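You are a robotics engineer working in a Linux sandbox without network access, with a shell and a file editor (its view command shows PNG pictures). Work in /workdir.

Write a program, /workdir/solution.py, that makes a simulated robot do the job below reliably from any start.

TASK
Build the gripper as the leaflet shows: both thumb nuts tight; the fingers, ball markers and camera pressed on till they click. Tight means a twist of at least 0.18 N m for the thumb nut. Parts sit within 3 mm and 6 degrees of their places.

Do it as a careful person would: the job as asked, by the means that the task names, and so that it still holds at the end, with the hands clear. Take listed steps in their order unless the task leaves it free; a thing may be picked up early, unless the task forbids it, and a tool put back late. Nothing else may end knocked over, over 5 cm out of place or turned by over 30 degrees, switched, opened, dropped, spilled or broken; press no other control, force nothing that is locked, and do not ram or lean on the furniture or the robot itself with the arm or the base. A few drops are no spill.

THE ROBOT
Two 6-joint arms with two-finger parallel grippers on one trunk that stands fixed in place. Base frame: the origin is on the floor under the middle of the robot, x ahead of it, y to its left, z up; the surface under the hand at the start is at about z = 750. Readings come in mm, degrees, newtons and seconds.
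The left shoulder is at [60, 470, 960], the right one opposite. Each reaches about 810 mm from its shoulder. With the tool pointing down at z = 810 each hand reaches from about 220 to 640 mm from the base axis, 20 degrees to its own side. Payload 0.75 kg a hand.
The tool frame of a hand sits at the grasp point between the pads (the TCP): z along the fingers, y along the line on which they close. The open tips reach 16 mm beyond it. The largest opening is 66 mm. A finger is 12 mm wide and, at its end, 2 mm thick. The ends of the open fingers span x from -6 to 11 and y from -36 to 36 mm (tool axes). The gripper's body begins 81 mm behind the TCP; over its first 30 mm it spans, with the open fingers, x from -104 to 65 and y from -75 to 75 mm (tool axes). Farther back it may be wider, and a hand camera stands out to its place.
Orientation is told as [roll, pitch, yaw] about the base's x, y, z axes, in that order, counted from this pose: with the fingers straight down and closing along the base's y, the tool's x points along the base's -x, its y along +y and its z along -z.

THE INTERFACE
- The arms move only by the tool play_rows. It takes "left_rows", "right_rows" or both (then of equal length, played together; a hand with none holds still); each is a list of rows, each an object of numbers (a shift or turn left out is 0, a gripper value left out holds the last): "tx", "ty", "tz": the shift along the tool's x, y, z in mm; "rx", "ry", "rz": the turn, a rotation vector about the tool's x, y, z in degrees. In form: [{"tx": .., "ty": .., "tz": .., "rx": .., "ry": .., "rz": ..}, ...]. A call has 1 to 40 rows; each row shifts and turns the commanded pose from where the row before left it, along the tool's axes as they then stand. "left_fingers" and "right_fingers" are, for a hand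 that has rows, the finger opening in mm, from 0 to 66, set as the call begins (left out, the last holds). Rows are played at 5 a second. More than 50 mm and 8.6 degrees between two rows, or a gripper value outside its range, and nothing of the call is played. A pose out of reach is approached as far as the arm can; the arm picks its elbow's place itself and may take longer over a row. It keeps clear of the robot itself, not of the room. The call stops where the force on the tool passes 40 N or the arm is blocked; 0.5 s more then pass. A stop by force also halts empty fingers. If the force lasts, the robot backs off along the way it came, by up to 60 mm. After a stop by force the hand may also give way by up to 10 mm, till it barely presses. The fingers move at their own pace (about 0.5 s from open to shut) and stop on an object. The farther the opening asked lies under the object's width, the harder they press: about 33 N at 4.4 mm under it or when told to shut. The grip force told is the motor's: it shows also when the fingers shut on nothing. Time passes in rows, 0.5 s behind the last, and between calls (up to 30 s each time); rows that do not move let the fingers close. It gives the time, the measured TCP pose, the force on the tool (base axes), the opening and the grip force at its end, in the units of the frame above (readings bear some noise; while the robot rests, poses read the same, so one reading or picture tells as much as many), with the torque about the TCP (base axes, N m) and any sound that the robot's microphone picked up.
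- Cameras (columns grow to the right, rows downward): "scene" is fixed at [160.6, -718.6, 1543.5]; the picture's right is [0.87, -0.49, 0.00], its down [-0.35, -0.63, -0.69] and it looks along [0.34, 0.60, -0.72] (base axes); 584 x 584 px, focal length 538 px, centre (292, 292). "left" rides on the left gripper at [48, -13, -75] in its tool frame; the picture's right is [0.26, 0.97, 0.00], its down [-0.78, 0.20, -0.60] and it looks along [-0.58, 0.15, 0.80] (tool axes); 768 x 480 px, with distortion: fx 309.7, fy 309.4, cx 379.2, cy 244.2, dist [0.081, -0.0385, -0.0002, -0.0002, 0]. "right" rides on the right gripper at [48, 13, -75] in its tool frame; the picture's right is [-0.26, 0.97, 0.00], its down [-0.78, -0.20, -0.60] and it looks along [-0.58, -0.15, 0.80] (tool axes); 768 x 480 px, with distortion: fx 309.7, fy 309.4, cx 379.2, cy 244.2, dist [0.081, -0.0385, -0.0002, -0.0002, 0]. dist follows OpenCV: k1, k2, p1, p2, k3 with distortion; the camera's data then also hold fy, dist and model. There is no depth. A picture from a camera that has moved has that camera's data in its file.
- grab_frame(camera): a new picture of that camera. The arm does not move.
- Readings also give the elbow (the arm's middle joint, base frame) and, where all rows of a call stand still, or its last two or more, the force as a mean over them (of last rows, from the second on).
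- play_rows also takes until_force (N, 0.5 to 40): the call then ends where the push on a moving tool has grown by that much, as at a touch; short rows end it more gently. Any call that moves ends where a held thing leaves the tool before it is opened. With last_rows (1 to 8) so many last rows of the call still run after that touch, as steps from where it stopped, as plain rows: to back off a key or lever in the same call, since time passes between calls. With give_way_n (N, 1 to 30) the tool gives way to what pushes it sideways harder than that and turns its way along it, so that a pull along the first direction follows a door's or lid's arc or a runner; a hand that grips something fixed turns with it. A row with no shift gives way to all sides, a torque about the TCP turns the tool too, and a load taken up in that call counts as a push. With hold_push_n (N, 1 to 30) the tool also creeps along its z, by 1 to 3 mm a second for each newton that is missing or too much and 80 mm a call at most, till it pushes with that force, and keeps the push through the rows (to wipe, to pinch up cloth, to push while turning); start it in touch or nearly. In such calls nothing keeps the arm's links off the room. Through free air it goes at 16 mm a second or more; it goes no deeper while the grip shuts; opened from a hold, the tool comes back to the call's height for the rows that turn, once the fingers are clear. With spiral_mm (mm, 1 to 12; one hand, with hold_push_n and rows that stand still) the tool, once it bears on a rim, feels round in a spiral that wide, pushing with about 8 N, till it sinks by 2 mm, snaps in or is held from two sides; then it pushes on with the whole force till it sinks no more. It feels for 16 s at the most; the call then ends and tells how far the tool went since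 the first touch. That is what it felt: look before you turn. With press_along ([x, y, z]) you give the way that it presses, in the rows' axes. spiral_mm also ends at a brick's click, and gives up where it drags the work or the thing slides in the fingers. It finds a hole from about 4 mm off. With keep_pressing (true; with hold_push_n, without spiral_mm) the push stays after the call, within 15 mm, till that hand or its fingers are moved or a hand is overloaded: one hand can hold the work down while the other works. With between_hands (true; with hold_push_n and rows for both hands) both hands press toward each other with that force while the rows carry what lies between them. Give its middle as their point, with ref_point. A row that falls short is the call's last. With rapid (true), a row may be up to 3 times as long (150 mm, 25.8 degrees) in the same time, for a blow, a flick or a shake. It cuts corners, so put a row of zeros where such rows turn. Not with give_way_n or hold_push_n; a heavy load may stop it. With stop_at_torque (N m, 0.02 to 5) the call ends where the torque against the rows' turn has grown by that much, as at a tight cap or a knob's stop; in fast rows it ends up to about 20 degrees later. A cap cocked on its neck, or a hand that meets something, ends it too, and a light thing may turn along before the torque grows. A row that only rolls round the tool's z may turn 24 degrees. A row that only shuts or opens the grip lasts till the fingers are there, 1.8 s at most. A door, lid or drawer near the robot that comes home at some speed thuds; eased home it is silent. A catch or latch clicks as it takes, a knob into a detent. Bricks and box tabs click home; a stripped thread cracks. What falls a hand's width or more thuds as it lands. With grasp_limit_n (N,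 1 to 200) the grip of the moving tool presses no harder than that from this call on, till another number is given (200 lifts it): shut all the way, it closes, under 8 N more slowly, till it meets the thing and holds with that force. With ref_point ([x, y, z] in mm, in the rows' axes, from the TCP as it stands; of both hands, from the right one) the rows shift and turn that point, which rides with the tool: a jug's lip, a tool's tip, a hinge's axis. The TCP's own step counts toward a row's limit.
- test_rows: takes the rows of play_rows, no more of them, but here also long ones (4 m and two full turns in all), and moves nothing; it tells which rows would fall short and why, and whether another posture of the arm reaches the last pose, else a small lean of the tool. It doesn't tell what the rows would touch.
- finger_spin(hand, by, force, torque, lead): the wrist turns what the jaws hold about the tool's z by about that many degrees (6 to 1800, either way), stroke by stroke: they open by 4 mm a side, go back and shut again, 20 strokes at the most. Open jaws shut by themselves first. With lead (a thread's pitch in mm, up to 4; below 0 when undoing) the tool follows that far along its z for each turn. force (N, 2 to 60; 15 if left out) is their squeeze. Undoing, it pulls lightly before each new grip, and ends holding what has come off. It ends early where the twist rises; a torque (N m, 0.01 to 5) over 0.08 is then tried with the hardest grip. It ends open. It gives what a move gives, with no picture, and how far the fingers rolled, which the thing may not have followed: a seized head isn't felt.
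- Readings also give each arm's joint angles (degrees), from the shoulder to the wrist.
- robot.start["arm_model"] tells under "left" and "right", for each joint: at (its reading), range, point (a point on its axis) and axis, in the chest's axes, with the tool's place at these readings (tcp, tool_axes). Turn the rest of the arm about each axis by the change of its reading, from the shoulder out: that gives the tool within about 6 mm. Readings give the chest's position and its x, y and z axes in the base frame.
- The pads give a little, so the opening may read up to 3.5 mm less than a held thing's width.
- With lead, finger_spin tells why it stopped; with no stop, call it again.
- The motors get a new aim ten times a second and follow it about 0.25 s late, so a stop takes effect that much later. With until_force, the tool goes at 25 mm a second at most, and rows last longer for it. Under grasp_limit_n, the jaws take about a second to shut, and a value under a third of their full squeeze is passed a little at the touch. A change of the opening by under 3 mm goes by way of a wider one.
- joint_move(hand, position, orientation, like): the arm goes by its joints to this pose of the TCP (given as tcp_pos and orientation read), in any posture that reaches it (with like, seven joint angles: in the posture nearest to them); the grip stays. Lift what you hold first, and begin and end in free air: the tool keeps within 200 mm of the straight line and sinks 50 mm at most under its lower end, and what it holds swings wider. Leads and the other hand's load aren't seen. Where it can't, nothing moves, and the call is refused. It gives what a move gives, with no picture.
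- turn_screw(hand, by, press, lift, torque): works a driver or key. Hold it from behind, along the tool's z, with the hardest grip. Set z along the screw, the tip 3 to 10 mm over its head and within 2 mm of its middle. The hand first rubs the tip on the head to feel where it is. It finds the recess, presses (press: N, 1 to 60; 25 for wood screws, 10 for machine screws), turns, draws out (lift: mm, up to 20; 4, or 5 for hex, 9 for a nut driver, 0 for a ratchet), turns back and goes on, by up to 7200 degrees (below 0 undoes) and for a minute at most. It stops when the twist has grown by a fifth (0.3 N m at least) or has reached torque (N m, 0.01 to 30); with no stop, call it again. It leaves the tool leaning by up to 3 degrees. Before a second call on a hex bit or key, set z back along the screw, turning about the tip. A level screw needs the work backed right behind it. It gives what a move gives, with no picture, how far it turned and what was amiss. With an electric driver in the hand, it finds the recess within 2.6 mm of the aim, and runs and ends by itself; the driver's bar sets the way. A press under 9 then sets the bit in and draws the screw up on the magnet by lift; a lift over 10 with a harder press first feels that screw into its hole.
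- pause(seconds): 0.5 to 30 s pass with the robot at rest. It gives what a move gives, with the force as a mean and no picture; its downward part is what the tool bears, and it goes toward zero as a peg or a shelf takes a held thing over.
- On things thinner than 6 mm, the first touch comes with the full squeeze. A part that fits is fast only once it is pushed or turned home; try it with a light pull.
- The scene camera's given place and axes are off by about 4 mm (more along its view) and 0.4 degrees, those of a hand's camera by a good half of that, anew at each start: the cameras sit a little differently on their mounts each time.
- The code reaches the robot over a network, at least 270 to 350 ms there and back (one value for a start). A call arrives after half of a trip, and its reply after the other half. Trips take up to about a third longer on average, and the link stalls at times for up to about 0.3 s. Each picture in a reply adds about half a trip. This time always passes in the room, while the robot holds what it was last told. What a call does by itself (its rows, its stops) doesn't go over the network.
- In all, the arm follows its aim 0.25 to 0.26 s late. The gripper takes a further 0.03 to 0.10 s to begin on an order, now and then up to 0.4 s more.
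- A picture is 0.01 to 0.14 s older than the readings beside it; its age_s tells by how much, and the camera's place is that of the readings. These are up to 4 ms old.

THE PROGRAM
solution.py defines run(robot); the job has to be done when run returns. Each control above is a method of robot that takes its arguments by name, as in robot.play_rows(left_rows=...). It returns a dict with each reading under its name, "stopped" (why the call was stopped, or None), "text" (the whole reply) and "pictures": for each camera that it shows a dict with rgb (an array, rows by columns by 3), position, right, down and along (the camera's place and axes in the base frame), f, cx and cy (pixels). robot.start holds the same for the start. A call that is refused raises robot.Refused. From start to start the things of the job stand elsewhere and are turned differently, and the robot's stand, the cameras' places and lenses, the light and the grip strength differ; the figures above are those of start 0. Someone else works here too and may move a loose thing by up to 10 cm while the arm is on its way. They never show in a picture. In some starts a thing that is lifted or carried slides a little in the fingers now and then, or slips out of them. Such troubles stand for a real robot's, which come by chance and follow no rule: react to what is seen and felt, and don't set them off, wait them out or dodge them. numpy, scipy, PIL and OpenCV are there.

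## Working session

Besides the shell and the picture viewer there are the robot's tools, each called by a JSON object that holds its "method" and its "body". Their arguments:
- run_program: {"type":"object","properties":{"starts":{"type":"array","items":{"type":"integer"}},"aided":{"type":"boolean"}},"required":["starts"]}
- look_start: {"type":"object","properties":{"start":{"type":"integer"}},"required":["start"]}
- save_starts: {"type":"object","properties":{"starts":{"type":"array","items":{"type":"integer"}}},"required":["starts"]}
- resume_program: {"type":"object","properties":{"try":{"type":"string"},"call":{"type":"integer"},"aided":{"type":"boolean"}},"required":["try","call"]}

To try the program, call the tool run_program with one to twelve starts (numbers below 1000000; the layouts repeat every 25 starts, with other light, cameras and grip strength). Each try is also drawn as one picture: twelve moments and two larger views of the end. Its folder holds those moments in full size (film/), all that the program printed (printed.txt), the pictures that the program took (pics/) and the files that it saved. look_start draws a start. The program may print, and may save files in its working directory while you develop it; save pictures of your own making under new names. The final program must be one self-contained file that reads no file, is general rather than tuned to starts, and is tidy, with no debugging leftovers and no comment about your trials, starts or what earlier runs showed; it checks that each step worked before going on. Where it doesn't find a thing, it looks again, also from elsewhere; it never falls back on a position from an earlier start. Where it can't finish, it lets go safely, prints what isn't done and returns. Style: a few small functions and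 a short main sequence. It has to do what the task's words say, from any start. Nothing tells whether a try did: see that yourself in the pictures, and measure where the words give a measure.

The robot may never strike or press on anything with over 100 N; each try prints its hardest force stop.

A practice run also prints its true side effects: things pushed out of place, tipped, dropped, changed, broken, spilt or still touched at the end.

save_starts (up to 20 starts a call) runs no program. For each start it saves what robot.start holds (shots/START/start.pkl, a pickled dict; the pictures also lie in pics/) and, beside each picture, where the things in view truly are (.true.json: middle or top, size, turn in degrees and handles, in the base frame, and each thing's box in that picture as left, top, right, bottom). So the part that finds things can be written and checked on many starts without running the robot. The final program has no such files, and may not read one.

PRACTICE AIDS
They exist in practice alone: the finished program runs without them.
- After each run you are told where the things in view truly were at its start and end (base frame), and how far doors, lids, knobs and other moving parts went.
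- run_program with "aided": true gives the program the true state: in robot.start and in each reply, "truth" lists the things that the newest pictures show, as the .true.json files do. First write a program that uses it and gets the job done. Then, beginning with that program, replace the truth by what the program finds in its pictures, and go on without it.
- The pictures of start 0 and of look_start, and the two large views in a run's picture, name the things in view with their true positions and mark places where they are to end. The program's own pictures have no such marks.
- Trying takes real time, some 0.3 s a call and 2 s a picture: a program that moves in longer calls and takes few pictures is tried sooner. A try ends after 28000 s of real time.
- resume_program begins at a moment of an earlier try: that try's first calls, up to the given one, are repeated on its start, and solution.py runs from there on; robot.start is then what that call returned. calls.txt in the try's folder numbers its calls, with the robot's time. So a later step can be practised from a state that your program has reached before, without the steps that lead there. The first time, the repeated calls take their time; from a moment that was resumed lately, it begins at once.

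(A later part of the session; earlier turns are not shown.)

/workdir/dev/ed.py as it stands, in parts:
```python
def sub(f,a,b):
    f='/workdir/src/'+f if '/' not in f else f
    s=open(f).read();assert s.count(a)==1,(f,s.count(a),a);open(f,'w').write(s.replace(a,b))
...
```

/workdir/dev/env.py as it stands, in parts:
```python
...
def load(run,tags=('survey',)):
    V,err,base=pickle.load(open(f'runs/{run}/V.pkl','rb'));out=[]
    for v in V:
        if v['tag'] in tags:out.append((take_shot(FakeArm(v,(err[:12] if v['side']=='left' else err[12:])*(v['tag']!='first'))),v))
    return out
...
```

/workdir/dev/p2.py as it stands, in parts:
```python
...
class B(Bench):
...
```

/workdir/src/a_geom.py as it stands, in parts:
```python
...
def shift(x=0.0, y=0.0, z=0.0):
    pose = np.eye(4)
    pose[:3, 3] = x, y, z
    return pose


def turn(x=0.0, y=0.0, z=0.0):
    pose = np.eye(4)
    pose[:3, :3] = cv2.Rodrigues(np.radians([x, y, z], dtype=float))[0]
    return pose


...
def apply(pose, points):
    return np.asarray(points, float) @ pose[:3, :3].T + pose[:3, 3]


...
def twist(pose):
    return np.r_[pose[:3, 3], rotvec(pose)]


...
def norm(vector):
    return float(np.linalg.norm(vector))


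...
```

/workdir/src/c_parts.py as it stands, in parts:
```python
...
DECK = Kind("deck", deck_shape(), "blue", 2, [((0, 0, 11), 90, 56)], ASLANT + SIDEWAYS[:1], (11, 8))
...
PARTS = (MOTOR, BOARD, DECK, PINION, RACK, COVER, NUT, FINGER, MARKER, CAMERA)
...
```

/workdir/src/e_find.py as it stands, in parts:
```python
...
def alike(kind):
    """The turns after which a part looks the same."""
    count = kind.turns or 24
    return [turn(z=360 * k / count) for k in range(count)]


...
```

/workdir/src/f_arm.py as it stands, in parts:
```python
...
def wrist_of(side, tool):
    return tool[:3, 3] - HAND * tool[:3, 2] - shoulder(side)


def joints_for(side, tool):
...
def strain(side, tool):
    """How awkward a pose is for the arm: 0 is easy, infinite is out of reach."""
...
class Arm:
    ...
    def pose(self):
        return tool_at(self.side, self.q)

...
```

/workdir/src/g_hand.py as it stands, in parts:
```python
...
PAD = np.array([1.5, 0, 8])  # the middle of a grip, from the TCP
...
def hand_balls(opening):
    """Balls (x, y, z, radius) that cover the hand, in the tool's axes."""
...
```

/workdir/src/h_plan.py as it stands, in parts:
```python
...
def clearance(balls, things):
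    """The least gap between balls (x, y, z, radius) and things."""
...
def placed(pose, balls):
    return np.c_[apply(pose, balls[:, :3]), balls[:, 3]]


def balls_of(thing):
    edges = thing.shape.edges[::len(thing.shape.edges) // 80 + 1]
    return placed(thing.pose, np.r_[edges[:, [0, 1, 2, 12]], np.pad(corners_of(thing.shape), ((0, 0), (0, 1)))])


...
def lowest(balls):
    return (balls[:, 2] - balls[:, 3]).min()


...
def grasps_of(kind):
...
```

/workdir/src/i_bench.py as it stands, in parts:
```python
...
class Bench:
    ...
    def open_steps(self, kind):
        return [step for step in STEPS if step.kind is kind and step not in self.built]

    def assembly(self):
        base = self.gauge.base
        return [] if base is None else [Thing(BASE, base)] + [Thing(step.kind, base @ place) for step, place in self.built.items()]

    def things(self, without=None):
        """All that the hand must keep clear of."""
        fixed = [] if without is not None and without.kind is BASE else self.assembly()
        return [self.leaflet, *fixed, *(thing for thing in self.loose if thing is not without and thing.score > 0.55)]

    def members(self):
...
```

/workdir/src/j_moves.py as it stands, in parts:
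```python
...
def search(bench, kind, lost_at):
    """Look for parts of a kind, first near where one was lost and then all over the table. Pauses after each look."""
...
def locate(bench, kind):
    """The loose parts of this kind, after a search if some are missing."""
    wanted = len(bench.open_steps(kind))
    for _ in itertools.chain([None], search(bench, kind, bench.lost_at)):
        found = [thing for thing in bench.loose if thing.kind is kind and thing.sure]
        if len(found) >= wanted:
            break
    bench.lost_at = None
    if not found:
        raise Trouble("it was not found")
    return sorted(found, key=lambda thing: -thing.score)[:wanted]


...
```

```bash
cd /workdir; cat src/k_build.py src/l_main.py; cat dev/p2.py; cat dev/build.py; ls dev
```

```text
# ---------------------------------------------------------------- building

PITCH, THREAD = 1.0, 6.0  # mm that a nut sinks in one turn, and in all
STROKE = 142.0            # degrees that the wrist rolls either way
TIGHT = 0.25              # N m


def key_points(kind):
    """The points of a part's underside that must come into line."""
    half = 0.9 * kind.shape.high[0] * bool(kind.turns)
    return np.array([(-half, 0, 0), (half, 0, 0)])


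def dipped(step, aside, height, share=1.0):
    """A pose of the part in its seat's axes: its first corner this far inside and above its place, with this share of its lean."""
    if step.lean is None:
        return shift(z=height)
    corner = step.kind.shape.low
    return shift(*corner + (aside, aside, height)) @ turn(*np.multiply(step.lean, share)) @ shift(*-corner)


def line_up(bench, arm, step, place):
    """Bring the held part over its place, just clear of it. Gives the seat's pose."""
    go(bench, arm, bench.gauge.base @ place @ dipped(step, 2, step.rise + 16) @ inv(arm.load.pose))
    for k in range(4):
        seat = base_in(bench, arm, check_load(arm)) @ place
        goal, points = seat @ dipped(step, 2, step.rise + 4) @ inv(arm.load.pose), apply(arm.load.pose, key_points(step.kind))
        log("  line", round(miss(arm, goal, points), 2), twist(inv(goal) @ arm.pose))  #LOG
        if k == 3 or k and miss(arm, goal, points) < 0.6 + 0.4 * k and gap_between(arm.pose, goal)[0] < 3:
            return seat
        creep(arm, goal, (0, 0, -1), points, 0.8, 2)


def sight_seat(bench, arm, place, seat):
    """Measure the held part and the base anew. Gives the seat's pose."""
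    shot = take_shot(arm)
    measure_load(arm, shot)
    base = measure_base(bench, arm, shot)
    return seat if base is None else base @ place


def height_over(arm, seat):
    """How far the higher end of the held part is above its seat."""
    return apply(inv(seat) @ arm.pose @ arm.load.pose, key_points(arm.load.kind))[:, 2].max()


def bear(arm, seat, force, radius=0.0):
    """Press the held part toward its seat with about this force, circling out to this radius, and ease off again."""
    off, long = twist(inv(seat) @ arm.pose @ arm.load.pose), arm.load.kind.long
    level = shift(z=off[2]) @ turn(*off[3:5] * long * bool(radius))
    radii = [radius * min(1, k / 14) for k in range(22 if radius else 5)] + [0]
    circle = [shift(*apply(turn(z=50 * k), (out, 0, 0))) @ turn(z=0.7 * out * long * math.sin(1.4 * k)) for k, out in enumerate(radii)]
    extra = np.outer(np.minimum(1, np.arange(1, len(circle) + 1) / 4), give(arm.side, arm.q, seat[:3, 3], np.array([0, 0, -force])))
    arm.follow([joints_for(arm.side, seat @ pose @ level @ inv(arm.load.pose)) for pose in circle], extra=extra)
    log("  bear", force, radius, twist(inv(seat) @ arm.pose @ arm.load.pose), arm.reply[arm.side + "_force"], arm.clicked)  #LOG
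    if force > 5:
        arm.play([arm.command - extra[-1] * share for share in (0.5, 0.9)] if not arm.astray else [arm.command])


def lean_in(arm, step, seat):
    """Start the held part into its pocket: one corner first, then against the walls, then upright."""
    stops = [(2, step.depth - 5, 1), (-2.5, step.depth - 6, 1), (-2.5, step.depth - 7, 0), (0, 1, 0)]
    poses = [arm.pose] + [seat @ dipped(step, *stop) @ inv(arm.load.pose) for stop in stops]
    arm.follow([q for a, b in zip(poses, poses[1:]) for q in arm.line(b, 1.3, a, 2)])
    log("  entered", twist(inv(seat) @ arm.pose @ arm.load.pose), arm.reply[arm.side + "_force"], arm.clicked)  #LOG


def peck(arm, step, seat):
    """Start the held part onto its pegs with light dips, each aimed against the miss of the one before."""
    aim = seat
    for _ in range(3):
        top, bottom = (aim @ shift(z=step.depth + height) @ inv(arm.load.pose) for height in (4, -6))
        arm.follow(arm.line(top, 2.2) + arm.line(bottom, 1.8, top) + [joints_for(arm.side, bottom)])
        off = twist(inv(seat) @ arm.pose @ arm.load.pose)
        log("  peck", off, arm.reply[arm.side + "_force"], arm.clicked)  #LOG
        if height_over(arm, seat) < step.depth - 3:
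            return
        aim = aim @ shift(*-0.5 * off[:2]) @ turn(z=-0.5 * off[5])


def enter(bench, arm, step, place):
    """Start the held part into its place. Gives the seat's pose, and whether the part has begun to go in."""
    seat = line_up(bench, arm, step, place)
    if step.finish == "screw":
        arm.slide(seat @ shift(z=step.depth - 3) @ inv(arm.load.pose), 1.5)
    else:
        (lean_in if step.lean else peck)(arm, step, seat)
    for radius in (2.5, 4, 0):
        seat = sight_seat(bench, arm, place, seat)
        log("  at", twist(inv(seat) @ arm.pose @ arm.load.pose))  #LOG
        begun = arm.clicked or started(step, seat, arm.pose @ arm.load.pose, 1.4 if step.finish == "screw" else 4)
        if begun or not radius:
            return seat, begun
        bear(arm, seat, 2.5, radius)


def started(step, seat, pose, play=4.0):
    """Whether a part at this pose has begun to go into its place."""
    points = apply(inv(seat) @ pose, key_points(step.kind))
    return (pose[2, 2] > 0.95 and norm(points.mean(0)[:2]) < play
            and points[:, 2].max() < step.depth + (2 if step.finish == "screw" else -3))


def push_home(bench, arm, step, place, seat):
    """Slide the held part on as far as it goes, and press it where it has to click. True once it is home."""
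    arm.slide(seat @ shift(z=-1) @ inv(arm.load.pose), 2.5)
    log("  lowered", twist(inv(seat) @ arm.pose @ arm.load.pose), arm.reply[arm.side + "_force"], arm.clicked)  #LOG
    for force, radius in ((5, 0), (5, 2.5), (9, 0), (14, 0), (0, 0)) if step.finish else ((4, 0), (4, 2.5), (0, 0)):
        if not arm.clicked:
            seat = sight_seat(bench, arm, place, seat)
        log("  height", round(height_over(arm, seat), 1))  #LOG
        if arm.clicked or not step.finish and height_over(arm, seat) < (1.7 if force else 2.3):
            return True
        if force and (force < 6 or height_over(arm, seat) < 7):
            bear(arm, seat, force, radius)
    return False


def wrist_angle(side, q):
    """The wrist's roll, counted the way that tightens a nut."""
    return -SIDES[side] * q[5]


def roll(arm, height, angle, pace, **options):
    """Roll the wrist to this angle, by about `pace` degrees a row, with the tool at this height. False if it was stopped."""
    q = joints_for(arm.side, shift(z=height - arm.pose[2, 3]) @ arm.pose)
    count = int(abs(angle - wrist_angle(arm.side, q)) / pace) + 2
    return arm.follow([np.r_[q[:5], end] for end in np.linspace(q[5], -SIDES[arm.side] * angle, count)], **options)


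def tighten(arm, drag):
    """Turn on in small steps, bearing down so that the base stays put. True once the twist, less the wrist's drag, is enough."""
    press, twists = give(arm.side, arm.q, arm.pose[:3, 3], np.array([0, 0, -5])), [0]
    while len(twists) < 9 and min(twists[-2:]) < TIGHT:
        roll(arm, arm.pose[2, 3], wrist_angle(arm.side, arm.q) + 2.4, 8, extra=press)
        twists.append(arm.reply[arm.side + "_ft_torque"][2] - drag)
    log("  tighten", np.round(twists, 2), round(drag, 2))  #LOG
    return min(twists[-2:]) >= TIGHT


def screw_down(arm, seat):
    """Turn the held nut down its post, stroke by stroke and slowly toward the end. True once it is tight."""
    thread = np.clip(height_over(arm, seat), 0, THREAD)
    top, turned, drag, arm.load = arm.pose[2, 3], 0, 0.15, None
    for _ in range(13):
        start, height = wrist_angle(arm.side, arm.q), top - min(thread, turned / 360 * PITCH)
        quick = min(STROKE, start + (thread - 1.2) * 360 / PITCH - turned)
        free = ((quick < start + 30 or roll(arm, height, quick, 21, stop_at_torque=0.25))
                and (quick == STROKE or roll(arm, height, STROKE, 8, stop_at_torque=0.12)))
        turned += wrist_angle(arm.side, arm.q) - start
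        log("  stroke", free, round(turned), (inv(seat) @ arm.pose)[:3, 3], arm.gap, arm.reply[arm.side + "_ft_torque"])  #LOG
        if free:
            drag = float(np.clip(arm.reply[arm.side + "_ft_torque"][2], 0.05, 0.25))
        elif tighten(arm, drag):
            return True
        arm.let_go(38)
        roll(arm, top - min(thread, turned / 360 * PITCH), -STROKE, 21)
        arm.set_fingers(0)
        if abs(arm.gap - NUT.grips[0][2]) > 4:
            break
    return False


def insert(bench, arm, step, place):
    """Bring the held part home in its place. False if it is on its thread but not tight."""
    for _ in range(3 if step.kind.long else 5):
        seat, arm.clicked = bench.gauge.base @ place, False
        seat, begun = (seat, True) if started(step, seat, arm.pose @ arm.load.pose, 6) else enter(bench, arm, step, place)
        if begun and step.finish == "screw":
            return screw_down(arm, seat)
        if begun and push_home(bench, arm, step, place, seat):
            return True
        arm.slide(shift(z=step.rise + 14 - (arm.pose @ arm.load.pose - seat)[2, 3]) @ arm.pose, 5)
    raise Trouble("it does not go in")


def fit_in_place(bench, arm, shot, step, place):
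    """How well a shot shows a step's part at about this place, and its pose in the axes of that place."""
    base = base_in(bench, arm, shot)
    others = [(shape, base @ other) for shape, other in bench.members() if other is not place]
    pose, match, _ = best_fit(shot, [(step.kind.shape, np.eye(4))], belief(base @ place, 1.5, 1.5, 1.5, 1.5, 1.5, 2), others, 6)
    log("  seat", step.kind.name, round(match, 2), twist(inv(base @ place) @ pose), truth_of(step, place))  #LOG
    keep(shot, "seat", [(step.kind.shape, pose)])  #LOG
    return match * min(1, 0.35 + 0.8 * colour_match(shot, step.kind.shape, pose, others)), inv(base @ place) @ pose


def check_seat(bench, arm, step, place):
    """Look, from several sides if need be, whether a part sits in its place; count it as built only if it does."""
    bench.built[step] = place
    arm.set_fingers(66)
    for swing in (None, 40, -40):
        shot = take_shot(arm) if swing is None else look(bench, arm, apply(bench.gauge.base @ place, step.kind.shape.middle), 190, 0.6, swing)
        with contextlib.suppress(Trouble):
            match, pose = fit_in_place(bench, arm, shot, step, place) if shot else (0, None)
            if match > 0.42 and max(np.divide(Thing(step.kind, pose).off(np.eye(4)), (2.8, 5))) < 1:
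                bench.base_lost, bench.moves = False, 0
                return True
    del bench.built[step]
    bench.lost_at = apply(bench.gauge.base, place[:3, 3])
    raise Trouble("it does not sit in its place")


def preview(bench, plan, step):
    """With the hand still empty, measure what the part will hide: the base, and the sliding part that is to carry it."""
    arm = bench.arms[plan.side]
    go(bench, arm, shift(z=step.rise + 16) @ plan.goal @ plan.grasp.tool, plan.grasp.opening)
    if step.host is None:
        base_in(bench, arm, take_shot(arm))
        return
    match, pose = fit_in_place(bench, arm, take_shot(arm), step.host, bench.built[step.host])
    if match > 0.42:
        bench.built[step.host] = bench.built[step.host] @ shift(*apply(pose, step.place[:3, 3])[:2] - step.place[:2, 3])


def choose(bench, kind):
    """The best plan for a part of this kind, and its step; no step if the plan only brings the part nearer."""
    steps, plans = bench.open_steps(kind), []
    most = 0 if steps[0].finish == "screw" else 60
    for thing in locate(bench, kind):
        things = bench.things(thing)
        seats = [(0, bench.gauge.base @ bench.place_of(step) @ same) for step in steps for same in alike(kind)]
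        direct = plan_carry(thing, seats, things, 12, most)
        plans += [(direct.cost, direct, min(steps, key=lambda step: norm((bench.gauge.base @ bench.place_of(step) - direct.goal)[:3, 3])))] if direct else []
        if not direct or direct.cost > 9:
            straight = [grasp for grasp in grasps_of(kind) if grasp.pitch == 0]
            sides = [side for side in SIDES if any(strain(side, seat @ grasp.tool) < 3 for _, seat in seats for grasp in straight)]
            aside = plan_carry(thing, free_spots(bench, thing, sides or SIDES), things, 60, 150)
            plans += [(aside.cost + 7 + 4 * bench.moves, aside, None)] if aside else []
        thing.sure = thing.sure and any(plan.thing is thing for _, plan, _ in plans)
    log("plans", [(round(c, 1), d and STEPS.index(d), p.side, p.grasp.pitch, p.grasp.width, p.grasp.opening, p.thing.middle.round().tolist(), p.thing.upright) for c, p, d in plans])  #LOG
    if not plans:
        raise Trouble("there is no way to take it")
    return min(plans, key=lambda item: item[0])[1:]


def take(bench, plan, step):
    """Take the part for a step, and leave it where it is if it has begun to go in. Gives its place on the base."""
    arm, seat = bench.arms[plan.side], bench.gauge.base @ bench.place_of(step)
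    way_round = inv(seat) @ plan.goal
    if started(step, seat, plan.thing.pose):
        grip(bench, plan)
        way_round = min(alike(step.kind), key=lambda same: gap_between(seat @ same, arm.pose @ arm.load.pose)[1])
        return bench.place_of(step) @ way_round
    if step.kind.long or step.host:
        preview(bench, plan, step)
    pick(bench, plan)
    if step.finish == "screw":  # begin with the wrist wound back
        way_round = min(alike(NUT), key=lambda same: abs(wrist_angle(arm.side, joints_for(arm.side, seat @ same @ inv(arm.load.pose))) + 90))
    return bench.place_of(step) @ way_round


def build(bench, kind):
    """Bring a part of this kind to its place, or nearer to it. True once it sits there."""
    plan, step = choose(bench, kind)
    arm = bench.arms[plan.side]
    if step is None:
        pick(bench, plan)
        put_down(bench, arm, plan.goal)
        bench.moves += 1
        return False
    place = take(bench, plan, step)
    home = insert(bench, arm, step, place)
    retreat(arm, plan.grasp.release)
    if not home:
        bench.lost_at = apply(bench.gauge.base, place[:3, 3])
        raise Trouble("it does not get tight")
    return check_seat(bench, arm, step, place)


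# ---------------------------------------------------------------- the job


def persist(bench, name, action):
    """Repeat an action till it has worked, tidying up after each trouble."""
    for attempt in range(12):
        try:
            free_hands(bench)
            if bench.base_lost:
                find_base(bench)
            if action(attempt):
                return
        except (Trouble, bench.robot.Refused) as trouble:
            print(f"The {name}: {trouble}.")
            log("TROUBLE", name, trouble)  #LOG
    raise Trouble(f"gave up on the {name}")


def finish(bench):
    """Let go, take the hands clear and tell what is not done."""
    for action in (free_hands, free_hands, *(functools.partial(travel, arm=arm, goal=park_pose(side)) for side, arm in bench.arms.items())):
        try:
            action(bench)
        except (Trouble, bench.robot.Refused) as trouble:
            print(f"While clearing the hands: {trouble}.")
    missing = [step.kind.name for step in STEPS if step not in bench.built]
    print("Not done: " + ", ".join(missing) + "." if missing else "The gripper is built.")


def run(robot):
    bench = Bench(robot)
    try:
        persist(bench, "table", lambda _: survey(bench))
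        persist(bench, "base", lambda attempt: bring_base_near(bench, attempt))
        for step in STEPS:
            persist(bench, step.kind.name, lambda _: build(bench, step.kind))
    except Trouble as trouble:
        print(f"Stopped: {trouble}.")
    finish(bench)
exec(open('/workdir/dev/env.py').read())
OUT=[]
log=lambda *a:OUT.append(a[1]) if a[0]=='plans' else 0
locate=lambda b,k:sorted([t for t in b.loose if t.kind is k],key=lambda t:-t.score)[:len(b.open_steps(k))]
class B(Bench):
        d=pickle.load(open(path,'rb'));s.gauge=Gauge();s.gauge.__dict__.update(d['gauge']);th=lambda t:t and Thing(KINDS[t[0]],t[1],t[2])
        s.leaflet=th(d['leaflet']);s.loose=[th(t) for t in d['loose']];s.lost_at=None;s.moves=0;s.built={STEPS[i]:p for i,p in d['built']}
        s.arms={k:type('A',(),dict(side=k)) for k in SIDES}
for r in sys.argv[1:]:
    b=B(r);base=Thing(BASE,b.gauge.base);t0=time.time()
    path=plan_slide(base.pose,b.things(base),0);print(r,end=' ')
    if path:
        p=plan_carry(base,[(0,path[-1])],b.things(base),30,40,path[::2]);print(p and(p.side,p.grasp.pitch,round(p.cost,1)),twist(path[-1])[[0,1,5]].round(),end=': ');b.gauge.base=path[-1]
    for s in STEPS[len(b.built):]:
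        t0=time.time();print(s.kind.name[-6:],end=' ')
        for _ in range(4):
            try:p,d=choose(b,s.kind)
            except Trouble:print('NONE',[t.middle.round().tolist() for t in locate(b,s.kind)],end='');b.built[b.open_steps(s.kind)[0]]=b.place_of(s);break
            b.loose.remove(p.thing);print(f"{p.side[0]}{p.grasp.pitch}/{p.cost:.0f}{'' if d else '>%d,%d '%tuple(p.goal[:2,3])}",end='')
            if d:b.built[d]=inv(b.gauge.base)@p.goal;b.moves=0;break
            b.loose.append(Thing(s.kind,p.goal,.9));b.moves+=1
        print(f' ({time.time()-t0:.0f}s)' if time.time()-t0>4 else '',end=' | ')
    print(flush=True)
import glob,sys,re
src=''.join(open(f).read() for f in sorted(glob.glob('/workdir/src/*.py')))
if sys.argv[1]=='final':
    src=''.join(l for l in src.splitlines(True) if not l.rstrip().endswith('#LOG'))
else:src+=open('/workdir/dev/harness.py').read()+open(sys.argv[1]).read()
compile(src,'solution.py','exec');open('/workdir/solution.py','w').write(src);print(len(src.splitlines()),'lines')
base0.py
build.py
c1.py
c2.py
cal1.py
cal2.py
crops.py
ed.py
env.py
env0.py
f1.py
f2.py
f3.py
f4.py
fd.py
fit1.py
fit2.py
fitdim.py
h1.py
h2.py
harness.py
k.py
k2.py
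k3.py
kin.py
kin0.py
kp.py
l2.py
l3.py
lay.py
leaf.py
lg.sh
lint.py
models0.py
old_arm.py
p1.py
p2.py
r1.py
t1.py
t2.py
t3.py
tr.py
```

```bash
cd /workdir; cat dev/harness.py dev/env.py dev/ed.py dev/lg.sh dev/lint.py; ls runs; ls runs/*/state_survey.pkl
```

```text
import pickle, time, os
LOG=open('log.txt','w');np.set_printoptions(precision=2,suppress=True,linewidth=170)
CALLS=[0];CLOCK=[0];KEPT=[0];LAST={};TRUTH={}
NAMES={'gripper base':BASE,'stepper motor':MOTOR,'driver board':BOARD,'guide deck':DECK,'brass pinion':PINION,'toothed rack':RACK,'slotted cover':COVER,'thumb nut':NUT,'gripper finger':FINGER,'ball marker':MARKER,'wrist camera':CAMERA}
def true_pose(t):
    k=NAMES[t['name']];return shift(*t['centre'])@turn(z=t['yaw']+180*(k in(FINGER,RACK)))@shift(*-k.shape.middle+(0,1.35*(k is RACK),0))
def log(*a):print(f'{CALLS[0]}|{CLOCK[0]:.0f}',*a,file=LOG,flush=True)
def keep(shot,tag,items):
    os.makedirs('k',exist_ok=True);KEPT[0]+=1
    names={id(k.shape):k.name for k in (*PARTS,BASE,LEAFLET)}
    f=f'k/{CALLS[0]:04d}'
    if not os.path.exists(f+'.jpg'):cv2.imwrite(f+'.jpg',LAST['pic']['rgb'][...,::-1],[1,96,cv2.IMWRITE_JPEG_SAMPLING_FACTOR,cv2.IMWRITE_JPEG_SAMPLING_FACTOR_444])
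    pickle.dump(dict(pic={k:v for k,v in LAST['pic'].items() if k!='rgb'},pose=shot.pose,white=shot.white,free=np.packbits(shot.free),truth=LAST.get('truth'),items=[(names[id(s)],p) for s,p in items]),open(f'{f}_{KEPT[0]:04d}_{tag}.pkl','wb'))
class Spy:
    def __init__(s,robot):s.r=robot;s.start=robot.start;s.Refused=robot.Refused
    def __getattr__(s,n):
        f=getattr(s.r,n)
        def g(**k):
            r=f(**k);CALLS[0]+=1;CLOCK[0]=r.get('clock',CLOCK[0])
            if CLOCK[0]>CAP[0]:CAP[0]=1e9;raise TimeoutError('cap')
            if n=='grab_frame' and 'heard' in r['text']:log('   > grab',r['text'][:200])
            if n=='grab_frame':LAST['pic']=r['pictures'][k['camera']];LAST['truth']=r.get('truth')
            for t in r.get('truth') or []:TRUTH.setdefault(t['name'],[]).append(t)
            odd=[l for l in r['text'].splitlines() if 'joints allow' not in l and 'mean force' not in l and not l.split(':')[0].strip().replace('left_','').replace('right_','') in ('clock','tcp_pos','orientation','force','ft_torque','finger_gap','finger_force','joint angles','elbow','chest position','chest axes')]
            if n not in('grab_frame',) and (r.get('stopped') or n not in('play_rows','joint_move') or len(odd)>VERB):log('   >',n,r.get('stopped'),' / '.join(odd)[:500])
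            return r
        return g
VERB=0;CAP=[2300]
KINDS={k.name:k for k in (*PARTS,BASE,LEAFLET)}
def save(bench,tag):
    th=lambda t:t and (t.kind.name,t.pose,max(t.score,.67*t.sure))
    pickle.dump(dict(calls=CALLS[0],gauge=bench.gauge.__dict__,leaflet=th(bench.leaflet),loose=[th(t) for t in bench.loose],built=[(STEPS.index(s),p) for s,p in bench.built.items()],
        arms={s:dict(sag=a.sag,origin=a.origin,mount=a.mount,white=a.white,command=a.command,astray=a.astray,load=th(a.load)) for s,a in bench.arms.items()}),open(f'state_{tag}.pkl','wb'))
    log('SAVED',tag,'cpu',round(time.process_time()))
def restore(robot,path):
    d=pickle.load(open(path,'rb'));b=Bench.__new__(Bench);b.robot=robot;b.gauge=Gauge();b.gauge.__dict__.update(d['gauge']);CALLS[0]=d['calls']
    th=lambda t:t and Thing(KINDS[t[0]],t[1],t[2])
    b.leaflet=th(d['leaflet']);b.loose=[th(t) for t in d['loose']];b.built={STEPS[i]:p for i,p in d['built']};b.lost_at=None;b.moves=0;b.base_lost=False;b.arms={}
    for s,v in d['arms'].items():
        a=Arm.__new__(Arm);a.robot,a.side,a.errors=robot,s,b.gauge.errors[b.gauge.share(s)];a.clicked=False;a.sag=SAG;a.origin=None;a.__dict__.update(v);a.load=th(v['load']);a.note(robot.start);b.arms[s]=a
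    return b
def report(bench):
    for t in sorted(bench.loose,key=lambda t:(t.kind.name,-t.score)):
        tt=[x for n,k in NAMES.items() if k is t.kind for x in TRUTH.get(n,[])]
        d=min([norm(np.array(x['centre'])-t.middle) for x in tt],default=-1)
        log('  loose',t.kind.name,round(t.score,2),t.middle.round(),round(heading(t.pose[:3,0])),'up' if t.upright else 'FALLEN','err',round(d,1))
def mark(bench,tag):save(bench,f'{len(bench.built)}{tag}')
def truth_of(step,place):
    T=LAST.get('truth') or [];B=[t for t in T if t['name']=='gripper base'];P=[t for t in T if NAMES.get(t['name']) is step.kind]
    if not(B and P):return ''
    S=true_pose(B[0])@place;t=min(P,key=lambda t:norm(true_pose(t)[:3,3]-S[:3,3]));d=twist(inv(S)@true_pose(t))
    return f"TRUE {d[:3].round(1)} yaw {wrap(d[5],360/step.kind.turns) if step.kind.turns else 0:.0f} tilt {t.get('tilt')}"
def error_of(thing):
    T=LAST.get('truth') or [];P=[t for t in T if NAMES.get(t['name']) is thing.kind]
    return '' if not P else 'off %.0f'%min(norm(np.array(t['centre'])-thing.middle) for t in P)
def steps(b,order=range(14),base=True):
    import traceback,resource
    k='base'
    try:
        if base:persist(b,'base',lambda a:bring_base_near(b,a));save(b,'base')
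        for k in order:
            s=STEPS[k];log('=====',k,s.kind.name);persist(b,s.kind.name,lambda _:build(b,s.kind));save(b,f'after{k}')
    except Exception:log(traceback.format_exc());print('failed at',k)
    finish(b);log('END rss',resource.getrusage(0).ru_maxrss//1024,'cpu',round(time.process_time()))
def begin(robot):
    robot=Spy(robot);b=Bench(robot);survey(b);report(b);save(b,'survey');return b
START=int(os.getcwd().split('start')[-1]) if 'start' in os.getcwd() else 0
import os,sys,pickle,json,glob,time
os.chdir('/workdir')
for f in sorted(glob.glob('src/*.py')):exec(compile(open(f).read(),f,'exec'))
log=lambda *a:None
keep=log
np.set_printoptions(precision=2,suppress=True,linewidth=170)
NAMES={'gripper base':BASE,'stepper motor':MOTOR,'driver board':BOARD,'guide deck':DECK,'brass pinion':PINION,'toothed rack':RACK,'slotted cover':COVER,'thumb nut':NUT,'gripper finger':FINGER,'ball marker':MARKER,'wrist camera':CAMERA}
def true_pose(t):
    k=NAMES[t['name']];return shift(*t['centre'])@turn(z=t['yaw']+180*(k in(FINGER,RACK)))@shift(*-k.shape.middle+(0,1.35*(k is RACK),0))
class FakeArm(Arm):
    def __init__(s,v,err):
        s.side,s.raw,s.mount,s.gap,s.errors=v['side'],v['raw'],v['mount'],v['gap'],err;s.robot=s;s.v=v;s.white=v.get('white')
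    def grab_frame(s,camera):return {'pictures':{camera:s.v['pic']}}
def load(run,tags=('survey',)):
    V,err,base=pickle.load(open(f'runs/{run}/V.pkl','rb'));out=[]
    for v in V:
        if v['tag'] in tags:out.append((take_shot(FakeArm(v,(err[:12] if v['side']=='left' else err[12:])*(v['tag']!='first'))),v))
    return out
def show(shot,gam=.7):return (255*(shot.rgb/255)**gam).astype('uint8')[...,::-1].copy()
def draw(shot,items,n=400,crop=True,focus=None):
    im=show(shot);L=[outline(shot,s,p,[(a,b) for a,b in items if b is not p])[1] for s,p in items];px=np.concatenate(L)
    f=px if focus is None or not len(L[focus]) else L[focus]
    if not len(f):f=np.array([[100,0],[668,480.]])
    lo,hi=f.min(0),f.max(0);c=(lo+hi)/2;h=(hi-lo).max()/2+15;k=n/(2*h)
    M=np.array([[k,0,n/2-k*c[0]],[0,k,n/2-k*c[1]]])
    im=cv2.warpAffine(im,M,(n,n),flags=cv2.INTER_CUBIC)
    for u in px@M[:,:2].T+M[:,2]:cv2.circle(im,tuple(np.round(u*16).astype(int)),14,(0,255,0),-1,cv2.LINE_AA,4)
    return im
def grid(L,cols):
    L=L+[L[0]*0]*(-len(L)%cols)
    return np.vstack([np.hstack(L[i:i+cols]) for i in range(0,len(L),cols)])
def ortho(shot,P,xs,ys,res):
    X,Y=np.meshgrid(np.arange(*xs,res),np.arange(*ys,res));pts=apply(inv(shot.pose)@P,np.stack([X,Y,0*X],-1));px=shot.pixels(pts)
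    return cv2.remap(show(shot),px.astype('f4'),None,cv2.INTER_LINEAR),shot.sees(px)&(pts[...,2]>20),pts[...,2]

KINDS={k.name:k for k in (*PARTS,BASE,LEAFLET)}
def kept(f):
    d=pickle.load(open(f,'rb'));d['pic']['rgb']=cv2.imread(f[:f.rindex('/')+5]+'.jpg')[...,::-1].copy();sh=Shot(d['pic'],d['pose'],d['white'])
    sh.free=np.unpackbits(d['free']).astype(bool).reshape(480,768);d['items']=[(KINDS[n].shape,p) for n,p in d['items']];return sh,d
def sub(f,a,b):
    f='/workdir/src/'+f if '/' not in f else f
    s=open(f).read();assert s.count(a)==1,(f,s.count(a),a);open(f,'w').write(s.replace(a,b))
def fn(f,name,new):
    """replace a top-level def/class by new text"""
    import re
    f='/workdir/src/'+f;s=open(f).read();m=re.search(r'^(@[^\n]*\n)?(def|class) '+name+r'\b.*?(?=^\S|\Z)',s,re.S|re.M) if 0 else None
    L=s.splitlines(True);i=[k for k,l in enumerate(L) if re.match(r'(def|class) '+name+r'\b',l)];assert len(i)==1,(name,i);i=i[0];j=i+1
    while j<len(L) and (not L[j].strip() or L[j][0] in ' )'):j+=1
    if L[i-1].startswith('@'):i-=1
    new=new.strip('\n');open(f,'w').write(''.join(L[:i])+(new+'\n'+('\n\n' if j<len(L) else '') if new else '')+''.join(L[j:]))
#!/bin/bash
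# lg.sh RUN [from-pattern] [exclude]
f=/workdir/runs/$1/log.txt
sed -n "/${2:-.}/,\$p" $f | grep -v " loose \|sweep \|SAVED\|None stops so far\|${3:-zzzz}" | sed 's/np.float64//g; s/  */ /g; s/\[ /[/g; s/ \]/]/g' | cut -c1-${W:-200}
import symtable,builtins,ast,sys
src=open('/workdir/solution.py').read();top=symtable.symtable(src,'s','exec');G={s.get_name() for s in top.get_symbols() if s.is_assigned() or s.is_imported() or s.is_namespace()}|set(dir(builtins));used=set()
def walk(t):
    for s in t.get_symbols():
        if s.is_referenced() and (s.is_global() or t is top):
            used.add(s.get_name())
            if s.get_name() not in G:print('undefined',t.get_name(),s.get_name())
    for c in t.get_children():walk(c)
walk(top);print('unused',sorted(G-used-set(dir(builtins))))
002_start1
004_start0
005_start0
006_start0
006_start25
006_start50
006_start75
007_start0
007_start12
007_start19
007_start2
008_start0
008_start1
008_start17
008_start19
008_start2
009_start0
009_start19
009_start24
010_start26
011_start15
011_start19
011_start2
011_start21
011_start34
011_start38
011_start49
011_start7
012_start0
012_start21
012_start7
013_start0
014_start0
014_start12
014_start7
015_start12
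016_start0
016_start1
016_start17
016_start2
016_start34
016_start7
017_start0
017_start1
017_start12
017_start15
017_start17
017_start19
017_start2
017_start21
017_start34
017_start38
017_start49
017_start7
018_start0
018_start1
018_start17
018_start2
018_start7
019_start0
019_start1
019_start2
020_start7
021_start7
022_start7
runs/012_start0/state_survey.pkl
runs/012_start21/state_survey.pkl
runs/012_start7/state_survey.pkl
runs/014_start0/state_survey.pkl
runs/014_start12/state_survey.pkl
runs/014_start7/state_survey.pkl
runs/017_start0/state_survey.pkl
runs/017_start1/state_survey.pkl
runs/017_start12/state_survey.pkl
runs/017_start15/state_survey.pkl
runs/017_start17/state_survey.pkl
runs/017_start19/state_survey.pkl
runs/017_start2/state_survey.pkl
runs/017_start21/state_survey.pkl
runs/017_start34/state_survey.pkl
runs/017_start38/state_survey.pkl
runs/017_start7/state_survey.pkl
```

```bash
cd /workdir; cat > tmp/e1.py <<'E'
exec(open('dev/ed.py').read())
sub('i_bench.py','''        return [self.leaflet, *fixed, *(thing for thing in self.loose if thing is not without and thing.score > 0.55)]
''','''        likely = [thing for kind in PARTS for thing in self.likeliest(kind) if thing.score > 0.55]
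        return [self.leaflet, *fixed, *(thing for thing in self.loose if thing is not without and (thing.sure or thing in likely))]
''')
sub('i_bench.py','''    def assembly(self):''','''    def likeliest(self, kind):
        """The best seen loose parts of a kind, as many as are still needed."""
        parts = sorted((thing for thing in self.loose if thing.kind is kind), key=lambda thing: -thing.score - thing.sure)
        return parts[:len(self.open_steps(kind))]

    def assembly(self):''')
sub('j_moves.py','''    wanted = len(bench.open_steps(kind))
    for _ in itertools.chain([None], search(bench, kind, bench.lost_at)):
        found = [thing for thing in bench.loose if thing.kind is kind and thing.sure]
        if len(found) >= wanted:
            break''','''    for _ in itertools.chain([None], search(bench, kind, bench.lost_at)):
        found = [thing for thing in bench.likeliest(kind) if thing.sure]
        if len(found) == len(bench.open_steps(kind)):
            break''')
sub('j_moves.py','''    return sorted(found, key=lambda thing: -thing.score)[:wanted]''','''    return found''')
E
python tmp/e1.py
cat > tmp/q1.py <<'E'
exec(open('/workdir/dev/p2.py').read().split('for r in sys.argv')[0])
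b=B('runs/017_start21/state_survey.pkl')
t=[t for t in b.loose if t.kind is DECK];print([(x.score,twist(x.pose)) for x in t]);t=t[0]
print(lowest(balls_of(t)))
for g in grasps_of(DECK):
  if g.opening==66 and abs(g.pitch)<=60:
    out=[]
    for same in alike(DECK):
      for roll in (0,-10,10,-20,20):
        tool=t.pose@same@g.tool;pad,across=apply(tool,PAD),np.cross(tool[:3,1],(0,0,1))
        tool=shift(*pad)@turn(*roll*across)@shift(*-pad)@tool
        out.append(f"{strain('left',tool):.0f}/{lowest(placed(tool,hand_balls(66)))-750:.0f}/{clearance(placed(tool,hand_balls(66)),[t]):.0f}")
    print(g.pitch,round(g.cost,1),' '.join(out))
E
python tmp/q1.py | head -60; grep -i "deck" runs/017_start21/printed.txt | head; ls shots | head -40
```

```text
[(np.float64(0.5382329323667138), array([649.94, 317.22, 752.07,  13.23,  14.02,  90.83]))]
743.3630494067646
-60 0.0 inf/-7/2 inf/-5/2 inf/-11/2 inf/-4/2 inf/-15/2 inf/-8/2 inf/-11/2 inf/-6/2 inf/-15/2 inf/-5/2
-60 1.0 inf/-6/4 inf/-4/3 inf/-10/3 inf/-3/3 inf/-14/3 inf/-7/4 inf/-10/3 inf/-5/3 inf/-14/3 inf/-4/3
-60 2.0 inf/-5/5 inf/-3/3 inf/-9/3 inf/-1/2 inf/-13/2 inf/-6/5 inf/-9/3 inf/-4/3 inf/-13/2 inf/-2/2
-60 2.8 inf/-4/5 inf/-2/3 inf/-8/3 inf/-0/2 inf/-12/2 inf/-5/5 inf/-8/3 inf/-3/3 inf/-12/2 inf/-1/2
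-50 0.0 inf/-7/3 inf/-2/2 inf/-12/2 inf/1/1 inf/-16/1 inf/-7/3 inf/-12/2 inf/-2/2 inf/-16/1 inf/1/1
-50 1.0 inf/-6/5 inf/-1/3 inf/-10/3 inf/3/2 inf/-14/2 inf/-6/5 inf/-10/3 inf/-1/3 inf/-14/2 inf/3/2
-50 2.0 inf/-4/5 inf/1/3 inf/-9/3 inf/4/2 inf/-13/2 inf/-4/5 inf/-9/3 inf/1/3 inf/-13/2 inf/4/2
-50 2.8 inf/-3/5 inf/2/3 inf/-7/3 inf/5/1 inf/-11/1 inf/-3/5 inf/-7/3 inf/2/3 inf/-11/1 inf/5/1
-40 0.0 inf/-7/5 inf/-2/4 inf/-12/4 inf/1/3 inf/-16/3 inf/-7/5 inf/-12/4 inf/-2/4 inf/-16/3 inf/1/3
-40 1.0 inf/-6/5 inf/-1/3 inf/-10/3 inf/3/2 inf/-14/2 inf/-6/5 inf/-10/3 inf/-1/3 inf/-14/2 inf/3/2
-40 2.0 inf/-4/5 inf/1/3 inf/-8/3 inf/5/2 inf/-12/2 inf/-4/5 inf/-8/3 inf/1/3 inf/-12/2 inf/5/2
-40 2.8 inf/-2/5 inf/3/3 inf/-7/3 inf/6/1 inf/-11/1 inf/-2/5 inf/-7/3 inf/3/3 inf/-11/1 inf/6/1
-30 0.0 inf/-7/5 inf/-2/4 inf/-12/4 inf/1/3 inf/-16/3 inf/-7/5 inf/-12/4 inf/-2/4 inf/-16/3 inf/1/3
-30 1.0 inf/-5/5 inf/-0/3 inf/-10/3 inf/3/2 inf/-14/2 inf/-5/5 inf/-10/3 inf/-0/3 inf/-14/2 inf/3/2
-30 2.0 inf/-3/5 inf/2/3 inf/-8/3 inf/5/2 inf/-12/2 inf/-3/5 inf/-8/3 inf/2/3 inf/-12/2 inf/5/2
-30 2.8 inf/-1/5 inf/4/3 inf/-6/3 inf/7/1 inf/-10/1 inf/-1/5 inf/-6/3 inf/4/3 inf/-10/1 inf/7/1
-20 0.0 inf/-7/5 inf/-2/4 inf/-12/4 inf/2/3 inf/-16/3 inf/-7/5 inf/-12/4 inf/-2/4 inf/-16/3 inf/2/3
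-20 1.0 inf/-5/5 inf/1/3 inf/-9/3 inf/4/2 inf/-14/2 inf/-5/5 inf/-9/3 inf/1/3 inf/-14/2 inf/4/2
-20 2.0 inf/-2/5 inf/3/3 inf/-7/3 inf/6/1 inf/-11/1 inf/-2/5 inf/-7/3 inf/3/3 inf/-11/1 inf/6/1
-20 2.8 inf/-0/5 inf/5/3 inf/-5/3 inf/8/1 inf/-10/1 inf/-1/5 inf/-5/3 inf/5/3 inf/-10/1 inf/8/1
-10 0.0 inf/-6/5 inf/-1/4 inf/-11/4 inf/2/3 inf/-16/3 inf/-6/5 inf/-11/4 inf/-1/4 inf/-16/3 inf/2/3
-10 1.0 inf/-4/5 inf/1/3 inf/-9/3 inf/5/2 inf/-13/2 inf/-4/5 inf/-9/3 inf/1/3 inf/-13/2 inf/5/2
-10 2.0 inf/-2/5 inf/4/3 inf/-7/3 inf/7/1 inf/-11/1 inf/-2/5 inf/-7/3 inf/4/3 inf/-11/1 inf/7/1
-10 2.8 inf/0/5 inf/6/3 inf/-5/3 inf/9/1 inf/-9/1 inf/0/5 inf/-5/3 inf/6/3 inf/-9/1 inf/9/1
0 0.0 inf/-6/5 inf/-0/4 inf/-11/4 inf/3/3 inf/-15/3 inf/-6/5 inf/-11/4 inf/-0/4 inf/-15/3 inf/3/3
0 1.0 inf/-3/5 inf/2/3 inf/-8/3 inf/6/2 inf/-13/2 inf/-3/5 inf/-8/3 inf/2/3 inf/-13/2 inf/6/2
0 2.0 inf/-1/5 inf/5/3 inf/-6/3 inf/8/2 inf/-10/2 inf/-1/5 inf/-6/3 inf/5/3 inf/-10/2 inf/8/2
0 2.8 inf/1/5 inf/7/3 inf/-4/3 inf/10/1 inf/-8/1 inf/1/5 inf/-4/3 inf/7/3 inf/-8/1 inf/10/1
10 0.0 inf/-6/5 inf/-1/4 inf/-11/4 inf/3/3 inf/-15/3 inf/-6/5 inf/-11/4 inf/-1/4 inf/-15/3 inf/3/3
10 1.0 inf/-4/5 inf/2/3 inf/-9/3 inf/5/2 inf/-13/2 inf/-4/5 inf/-9/3 inf/2/3 inf/-13/2 inf/5/2
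10 2.0 inf/-2/5 inf/4/3 inf/-6/3 inf/7/1 inf/-11/1 inf/-2/5 inf/-6/3 inf/4/3 inf/-11/1 inf/7/1
10 2.8 inf/0/5 inf/6/3 inf/-5/3 inf/9/1 inf/-9/1 inf/0/5 inf/-5/3 inf/6/3 inf/-9/1 inf/9/1
20 0.0 inf/-7/5 inf/-2/4 inf/-12/4 inf/2/3 inf/-16/3 inf/-7/5 inf/-12/4 inf/-2/4 inf/-16/3 inf/2/3
20 1.0 inf/-4/5 inf/1/3 inf/-9/3 inf/4/2 inf/-14/2 inf/-4/5 inf/-9/3 inf/1/3 inf/-14/2 inf/4/2
20 2.0 inf/-2/5 inf/3/3 inf/-7/3 inf/6/2 inf/-11/2 inf/-2/5 inf/-7/3 inf/3/3 inf/-11/1 inf/6/1
20 2.8 inf/-0/5 inf/5/3 inf/-5/3 inf/8/1 inf/-10/1 inf/-0/5 inf/-5/3 inf/5/3 inf/-9/1 inf/8/1
30 0.0 inf/-7/5 inf/-2/4 inf/-12/4 inf/1/3 inf/-16/3 inf/-7/5 inf/-12/4 inf/-2/4 inf/-16/3 inf/1/3
30 1.0 inf/-5/5 inf/0/3 inf/-10/3 inf/3/2 inf/-14/2 inf/-5/5 inf/-10/3 inf/0/3 inf/-14/2 inf/3/2
30 2.0 inf/-3/5 inf/2/3 inf/-8/3 inf/5/2 inf/-12/2 inf/-3/5 inf/-7/3 inf/2/3 inf/-12/2 inf/6/2
30 2.8 inf/-1/5 inf/4/3 inf/-6/3 inf/7/1 inf/-10/1 inf/-1/5 inf/-6/3 inf/4/3 inf/-10/1 inf/7/1
40 0.0 inf/-7/5 inf/-2/4 inf/-12/4 inf/1/3 inf/-16/3 inf/-7/5 inf/-12/4 inf/-2/4 inf/-16/3 inf/1/3
40 1.0 inf/-5/5 inf/-0/3 inf/-10/3 inf/3/2 inf/-14/2 inf/-5/5 inf/-10/3 inf/-0/3 inf/-14/2 inf/3/2
40 2.0 inf/-3/5 inf/2/3 inf/-8/3 inf/5/2 inf/-12/2 inf/-3/5 inf/-8/3 inf/2/3 inf/-12/2 inf/5/2
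40 2.8 inf/-2/5 inf/3/3 inf/-6/3 inf/6/1 inf/-11/1 inf/-2/5 inf/-6/3 inf/3/3 inf/-11/1 inf/6/1
50 0.0 inf/-7/5 inf/-2/4 inf/-11/4 inf/1/3 inf/-15/3 inf/-7/5 inf/-11/4 inf/-2/4 inf/-15/3 inf/1/3
50 1.0 inf/-5/5 inf/-0/3 inf/-10/3 inf/3/2 inf/-14/2 inf/-5/5 inf/-10/3 inf/-0/3 inf/-14/2 inf/3/2
50 2.0 inf/-4/5 inf/1/3 inf/-8/3 inf/4/2 inf/-12/2 inf/-4/5 inf/-8/3 inf/1/3 inf/-12/2 inf/5/2
50 2.8 inf/-3/5 inf/2/3 inf/-7/3 inf/6/1 inf/-11/1 inf/-3/5 inf/-7/3 inf/2/3 inf/-11/1 inf/6/1
60 0.0 inf/-21/5 inf/-20/4 inf/-22/4 inf/-20/3 inf/-22/3 inf/-20/5 inf/-21/4 inf/-19/4 inf/-21/3 inf/-18/3
60 1.0 inf/-20/5 inf/-19/3 inf/-21/3 inf/-18/3 inf/-21/3 inf/-19/5 inf/-19/3 inf/-18/3 inf/-20/3 inf/-17/3
60 2.0 inf/-19/5 inf/-18/3 inf/-20/3 inf/-17/2 inf/-20/2 inf/-17/5 inf/-18/3 inf/-16/3 inf/-19/2 inf/-16/2
60 2.8 inf/-18/5 inf/-17/3 inf/-19/3 inf/-16/2 inf/-19/2 inf/-17/5 inf/-17/3 inf/-16/3 inf/-18/2 inf/-15/2
The deck: there is no way to take it.
The deck: there is no way to take it.
The deck: there is no way to take it.
The deck: there is no way to take it.
The deck: there is no way to take it.
The deck: there is no way to take it.
The deck: there is no way to take it.
The deck: there is no way to take it.
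The deck: there is no way to take it.
The deck: there is no way to take it.
0
1
10
11
12
13
14
15
16
17
18
19
2
20
21
22
23
24
3
4
5
6
7
8
9
```

```bash
cd /workdir; ls shots/21/pics; python - <<'E'
import json,glob
for s in range(25):
    out={}
    for f in glob.glob(f'/workdir/shots/{s}/pics/*.true.json'):
        d=json.load(open(f))
        d=d if isinstance(d,list) else d.get('things',d)
        for t in d:
            if t['name'] in('guide deck','slotted cover'):out[t['name']]=(t['centre'],t['yaw'],t.get('tilt'))
    print(s,out)
E
cat >> tmp/q1.py <<'E'
print()
for g in grasps_of(DECK):
  if g.opening==66 and abs(g.pitch)<=60 and g.cost==0:
    for same in alike(DECK):
        tool=t.pose@same@g.tool
        print(g.pitch,round(norm(wrist_of('left',tool))),joints_for('left',tool).round())
E
python tmp/q1.py | tail -27
```

```text
000_left.json
000_left.png
000_left.true.json
000_right.json
000_right.png
000_right.true.json
000_scene.json
000_scene.png
000_scene.true.json
0 {'guide deck': ([611.0, 365.0, 773.0], -91.0, 3), 'slotted cover': ([531.0, 290.0, 769.0], -90.0, 0)}
1 {'guide deck': ([410.0, 221.0, 758.0], -161.0, 0), 'slotted cover': ([509.0, 438.0, 769.0], -103.0, 0)}
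2 {'guide deck': ([629.0, 342.0, 774.0], 77.0, 3), 'slotted cover': ([531.0, 390.0, 769.0], -90.0, 0)}
3 {'guide deck': ([647.0, 362.0, 774.0], -117.0, 3), 'slotted cover': ([553.0, 367.0, 769.0], -124.0, 0)}
4 {'guide deck': ([667.0, 530.0, 771.0], -2.0, 8), 'slotted cover': ([531.0, 491.0, 769.0], -102.0, 0)}
5 {'guide deck': ([595.0, 336.0, 774.0], -87.0, 0), 'slotted cover': ([513.0, 333.0, 769.0], -87.0, 0)}
6 {'guide deck': ([621.0, 451.0, 774.0], -87.0, 0), 'slotted cover': ([522.0, 428.0, 769.0], -102.0, 0)}
7 {'guide deck': ([383.0, 443.0, 765.0], 93.0, 15), 'slotted cover': ([523.0, 460.0, 769.0], -88.0, 0)}
8 {'guide deck': ([612.0, 350.0, 774.0], -76.0, 0), 'slotted cover': ([532.0, 330.0, 769.0], -76.0, 0)}
9 {'guide deck': ([592.0, 334.0, 774.0], -92.0, 0), 'slotted cover': ([510.0, 337.0, 769.0], -92.0, 0)}
10 {'guide deck': ([585.0, 338.0, 774.0], -75.0, 0), 'slotted cover': ([506.0, 317.0, 769.0], -75.0, 0)}
11 {'guide deck': ([603.0, 424.0, 774.0], -99.0, 0), 'slotted cover': ([503.0, 441.0, 769.0], -89.0, 0)}
12 {'guide deck': ([597.0, 350.0, 774.0], -103.0, 0), 'slotted cover': ([517.0, 369.0, 769.0], -103.0, 0)}
13 {'guide deck': ([613.0, 390.0, 774.0], -90.0, 0), 'slotted cover': ([531.0, 390.0, 769.0], -90.0, 0)}
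14 {'guide deck': ([427.0, 407.0, 774.0], 87.0, 2), 'slotted cover': ([531.0, 279.0, 769.0], -89.0, 0)}
15 {'guide deck': ([726.0, 446.0, 769.0], -168.0, 7), 'slotted cover': ([574.0, 383.0, 769.0], -90.0, 0)}
16 {'guide deck': ([623.0, 371.0, 773.0], 69.0, 3), 'slotted cover': ([504.0, 329.0, 769.0], -106.0, 0)}
17 {'guide deck': ([470.0, 436.0, 758.0], 176.0, 0), 'slotted cover': ([581.0, 290.0, 769.0], -90.0, 0)}
18 {'guide deck': ([630.0, 306.0, 774.0], -77.0, 8), 'slotted cover': ([524.0, 304.0, 769.0], -76.0, 0)}
19 {'guide deck': ([648.0, 413.0, 774.0], -91.0, 0), 'slotted cover': ([566.0, 415.0, 769.0], -91.0, 0)}
20 {'guide deck': ([594.0, 503.0, 774.0], -78.0, 0), 'slotted cover': ([514.0, 485.0, 769.0], -78.0, 0)}
21 {'guide deck': ([646.0, 312.0, 767.0], -88.0, 19), 'slotted cover': ([506.0, 349.0, 769.0], -88.0, 0)}
22 {'guide deck': ([595.0, 356.0, 774.0], -78.0, 0), 'slotted cover': ([515.0, 339.0, 769.0], -78.0, 0)}
23 {'guide deck': ([608.0, 441.0, 774.0], -90.0, 0), 'slotted cover': ([526.0, 440.0, 769.0], -90.0, 0)}
24 {'guide deck': ([666.0, 408.0, 770.0], 162.0, 7), 'slotted cover': ([531.0, 340.0, 769.0], -90.0, 0)}

-60 717 [ 28.  86.  12. -51. 119.  99.]
-60 628 [ -3.  87.  12.  60.  95. -84.]
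-50 712 [ 26.  84.  12. -41. 117. 101.]
-50 633 [ -1.  85.  12.  51.  96. -81.]
-40 705 [ 24.  82.  12. -32. 115. 103.]
-40 639 [  2.  82.  12.  42.  98. -79.]
-30 698 [ 21.  80.  12. -23. 113. 104.]
-30 646 [  4.  81.  12.  32. 100. -77.]
-20 689 [ 19.  79.  12. -14. 111. 105.]
-20 654 [  7.  79.  12.  23. 102. -76.]
-10 681 [ 16.  79.  12.  -4. 109. 105.]
-10 663 [ 10.  79.  12.  14. 104. -75.]
0 672 [ 13.  78.  12.   5. 106. 105.]
0 672 [ 13.  78.  12.   5. 106. -75.]
10 662 [ 10.  79.  12.  14. 104. 105.]
10 681 [ 16.  79.  12.  -4. 109. -75.]
20 654 [  7.  79.  12.  23. 102. 104.]
20 690 [ 19.  79.  12. -14. 111. -75.]
30 646 [  4.  81.  12.  32. 100. 102.]
30 698 [ 21.  81.  12. -23. 113. -76.]
40 638 [  1.  83.  12.  42.  98. 101.]
40 706 [ 24.  82.  12. -32. 115. -77.]
50 632 [-1. 85. 12. 51. 96. 99.]
50 712 [ 26.  84.  12. -41. 117. -79.]
60 627 [-3. 88. 12. 60. 95. 96.]
60 718 [ 28.  86.  12. -51. 119. -81.]
```

{"method": "look_start", "body": {"start": 21}}

```text
clock: 0.0
left_tcp_pos: [351.9, 14.7, 964.1]
left_orientation: [1.2, 0.8, -0.3]
left_force: [-0.1, 0.5, 0.0]
left_ft_torque: [-0.04, 0.0, 0.01]
left_finger_gap: 66.0
left_finger_force: 0.1
left_joint angles: [57.3, 42.6, 0.0, 43.0, 0.1, 95.9, 57.0]
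left_elbow: [193.1, 262.1, 1140.8]
right_tcp_pos: [401.2, -383.8, 1016.0]
right_orientation: [-0.2, 1.1, 0.1]
right_force: [0.2, 0.4, 0.3]
right_ft_torque: [-0.04, 0.05, 0.02]
right_finger_gap: 66.0
right_finger_force: 0.1
right_joint angles: [14.1, -0.1, 0.0, 98.6, 0.0, 82.6, 14.0]
right_elbow: [116.9, -455.9, 1260.0]
chest position: [-0.1, -0.0, 960.0]
chest axes: [[1.0, 0.0, 0.0], [0.0, 1.0, 0.0], [0.0, 0.0, 1.0]]
pictures: runs/023_start21/pics/000_scene.png, runs/023_start21/pics/000_right.png, runs/023_start21/pics/000_left.png
```

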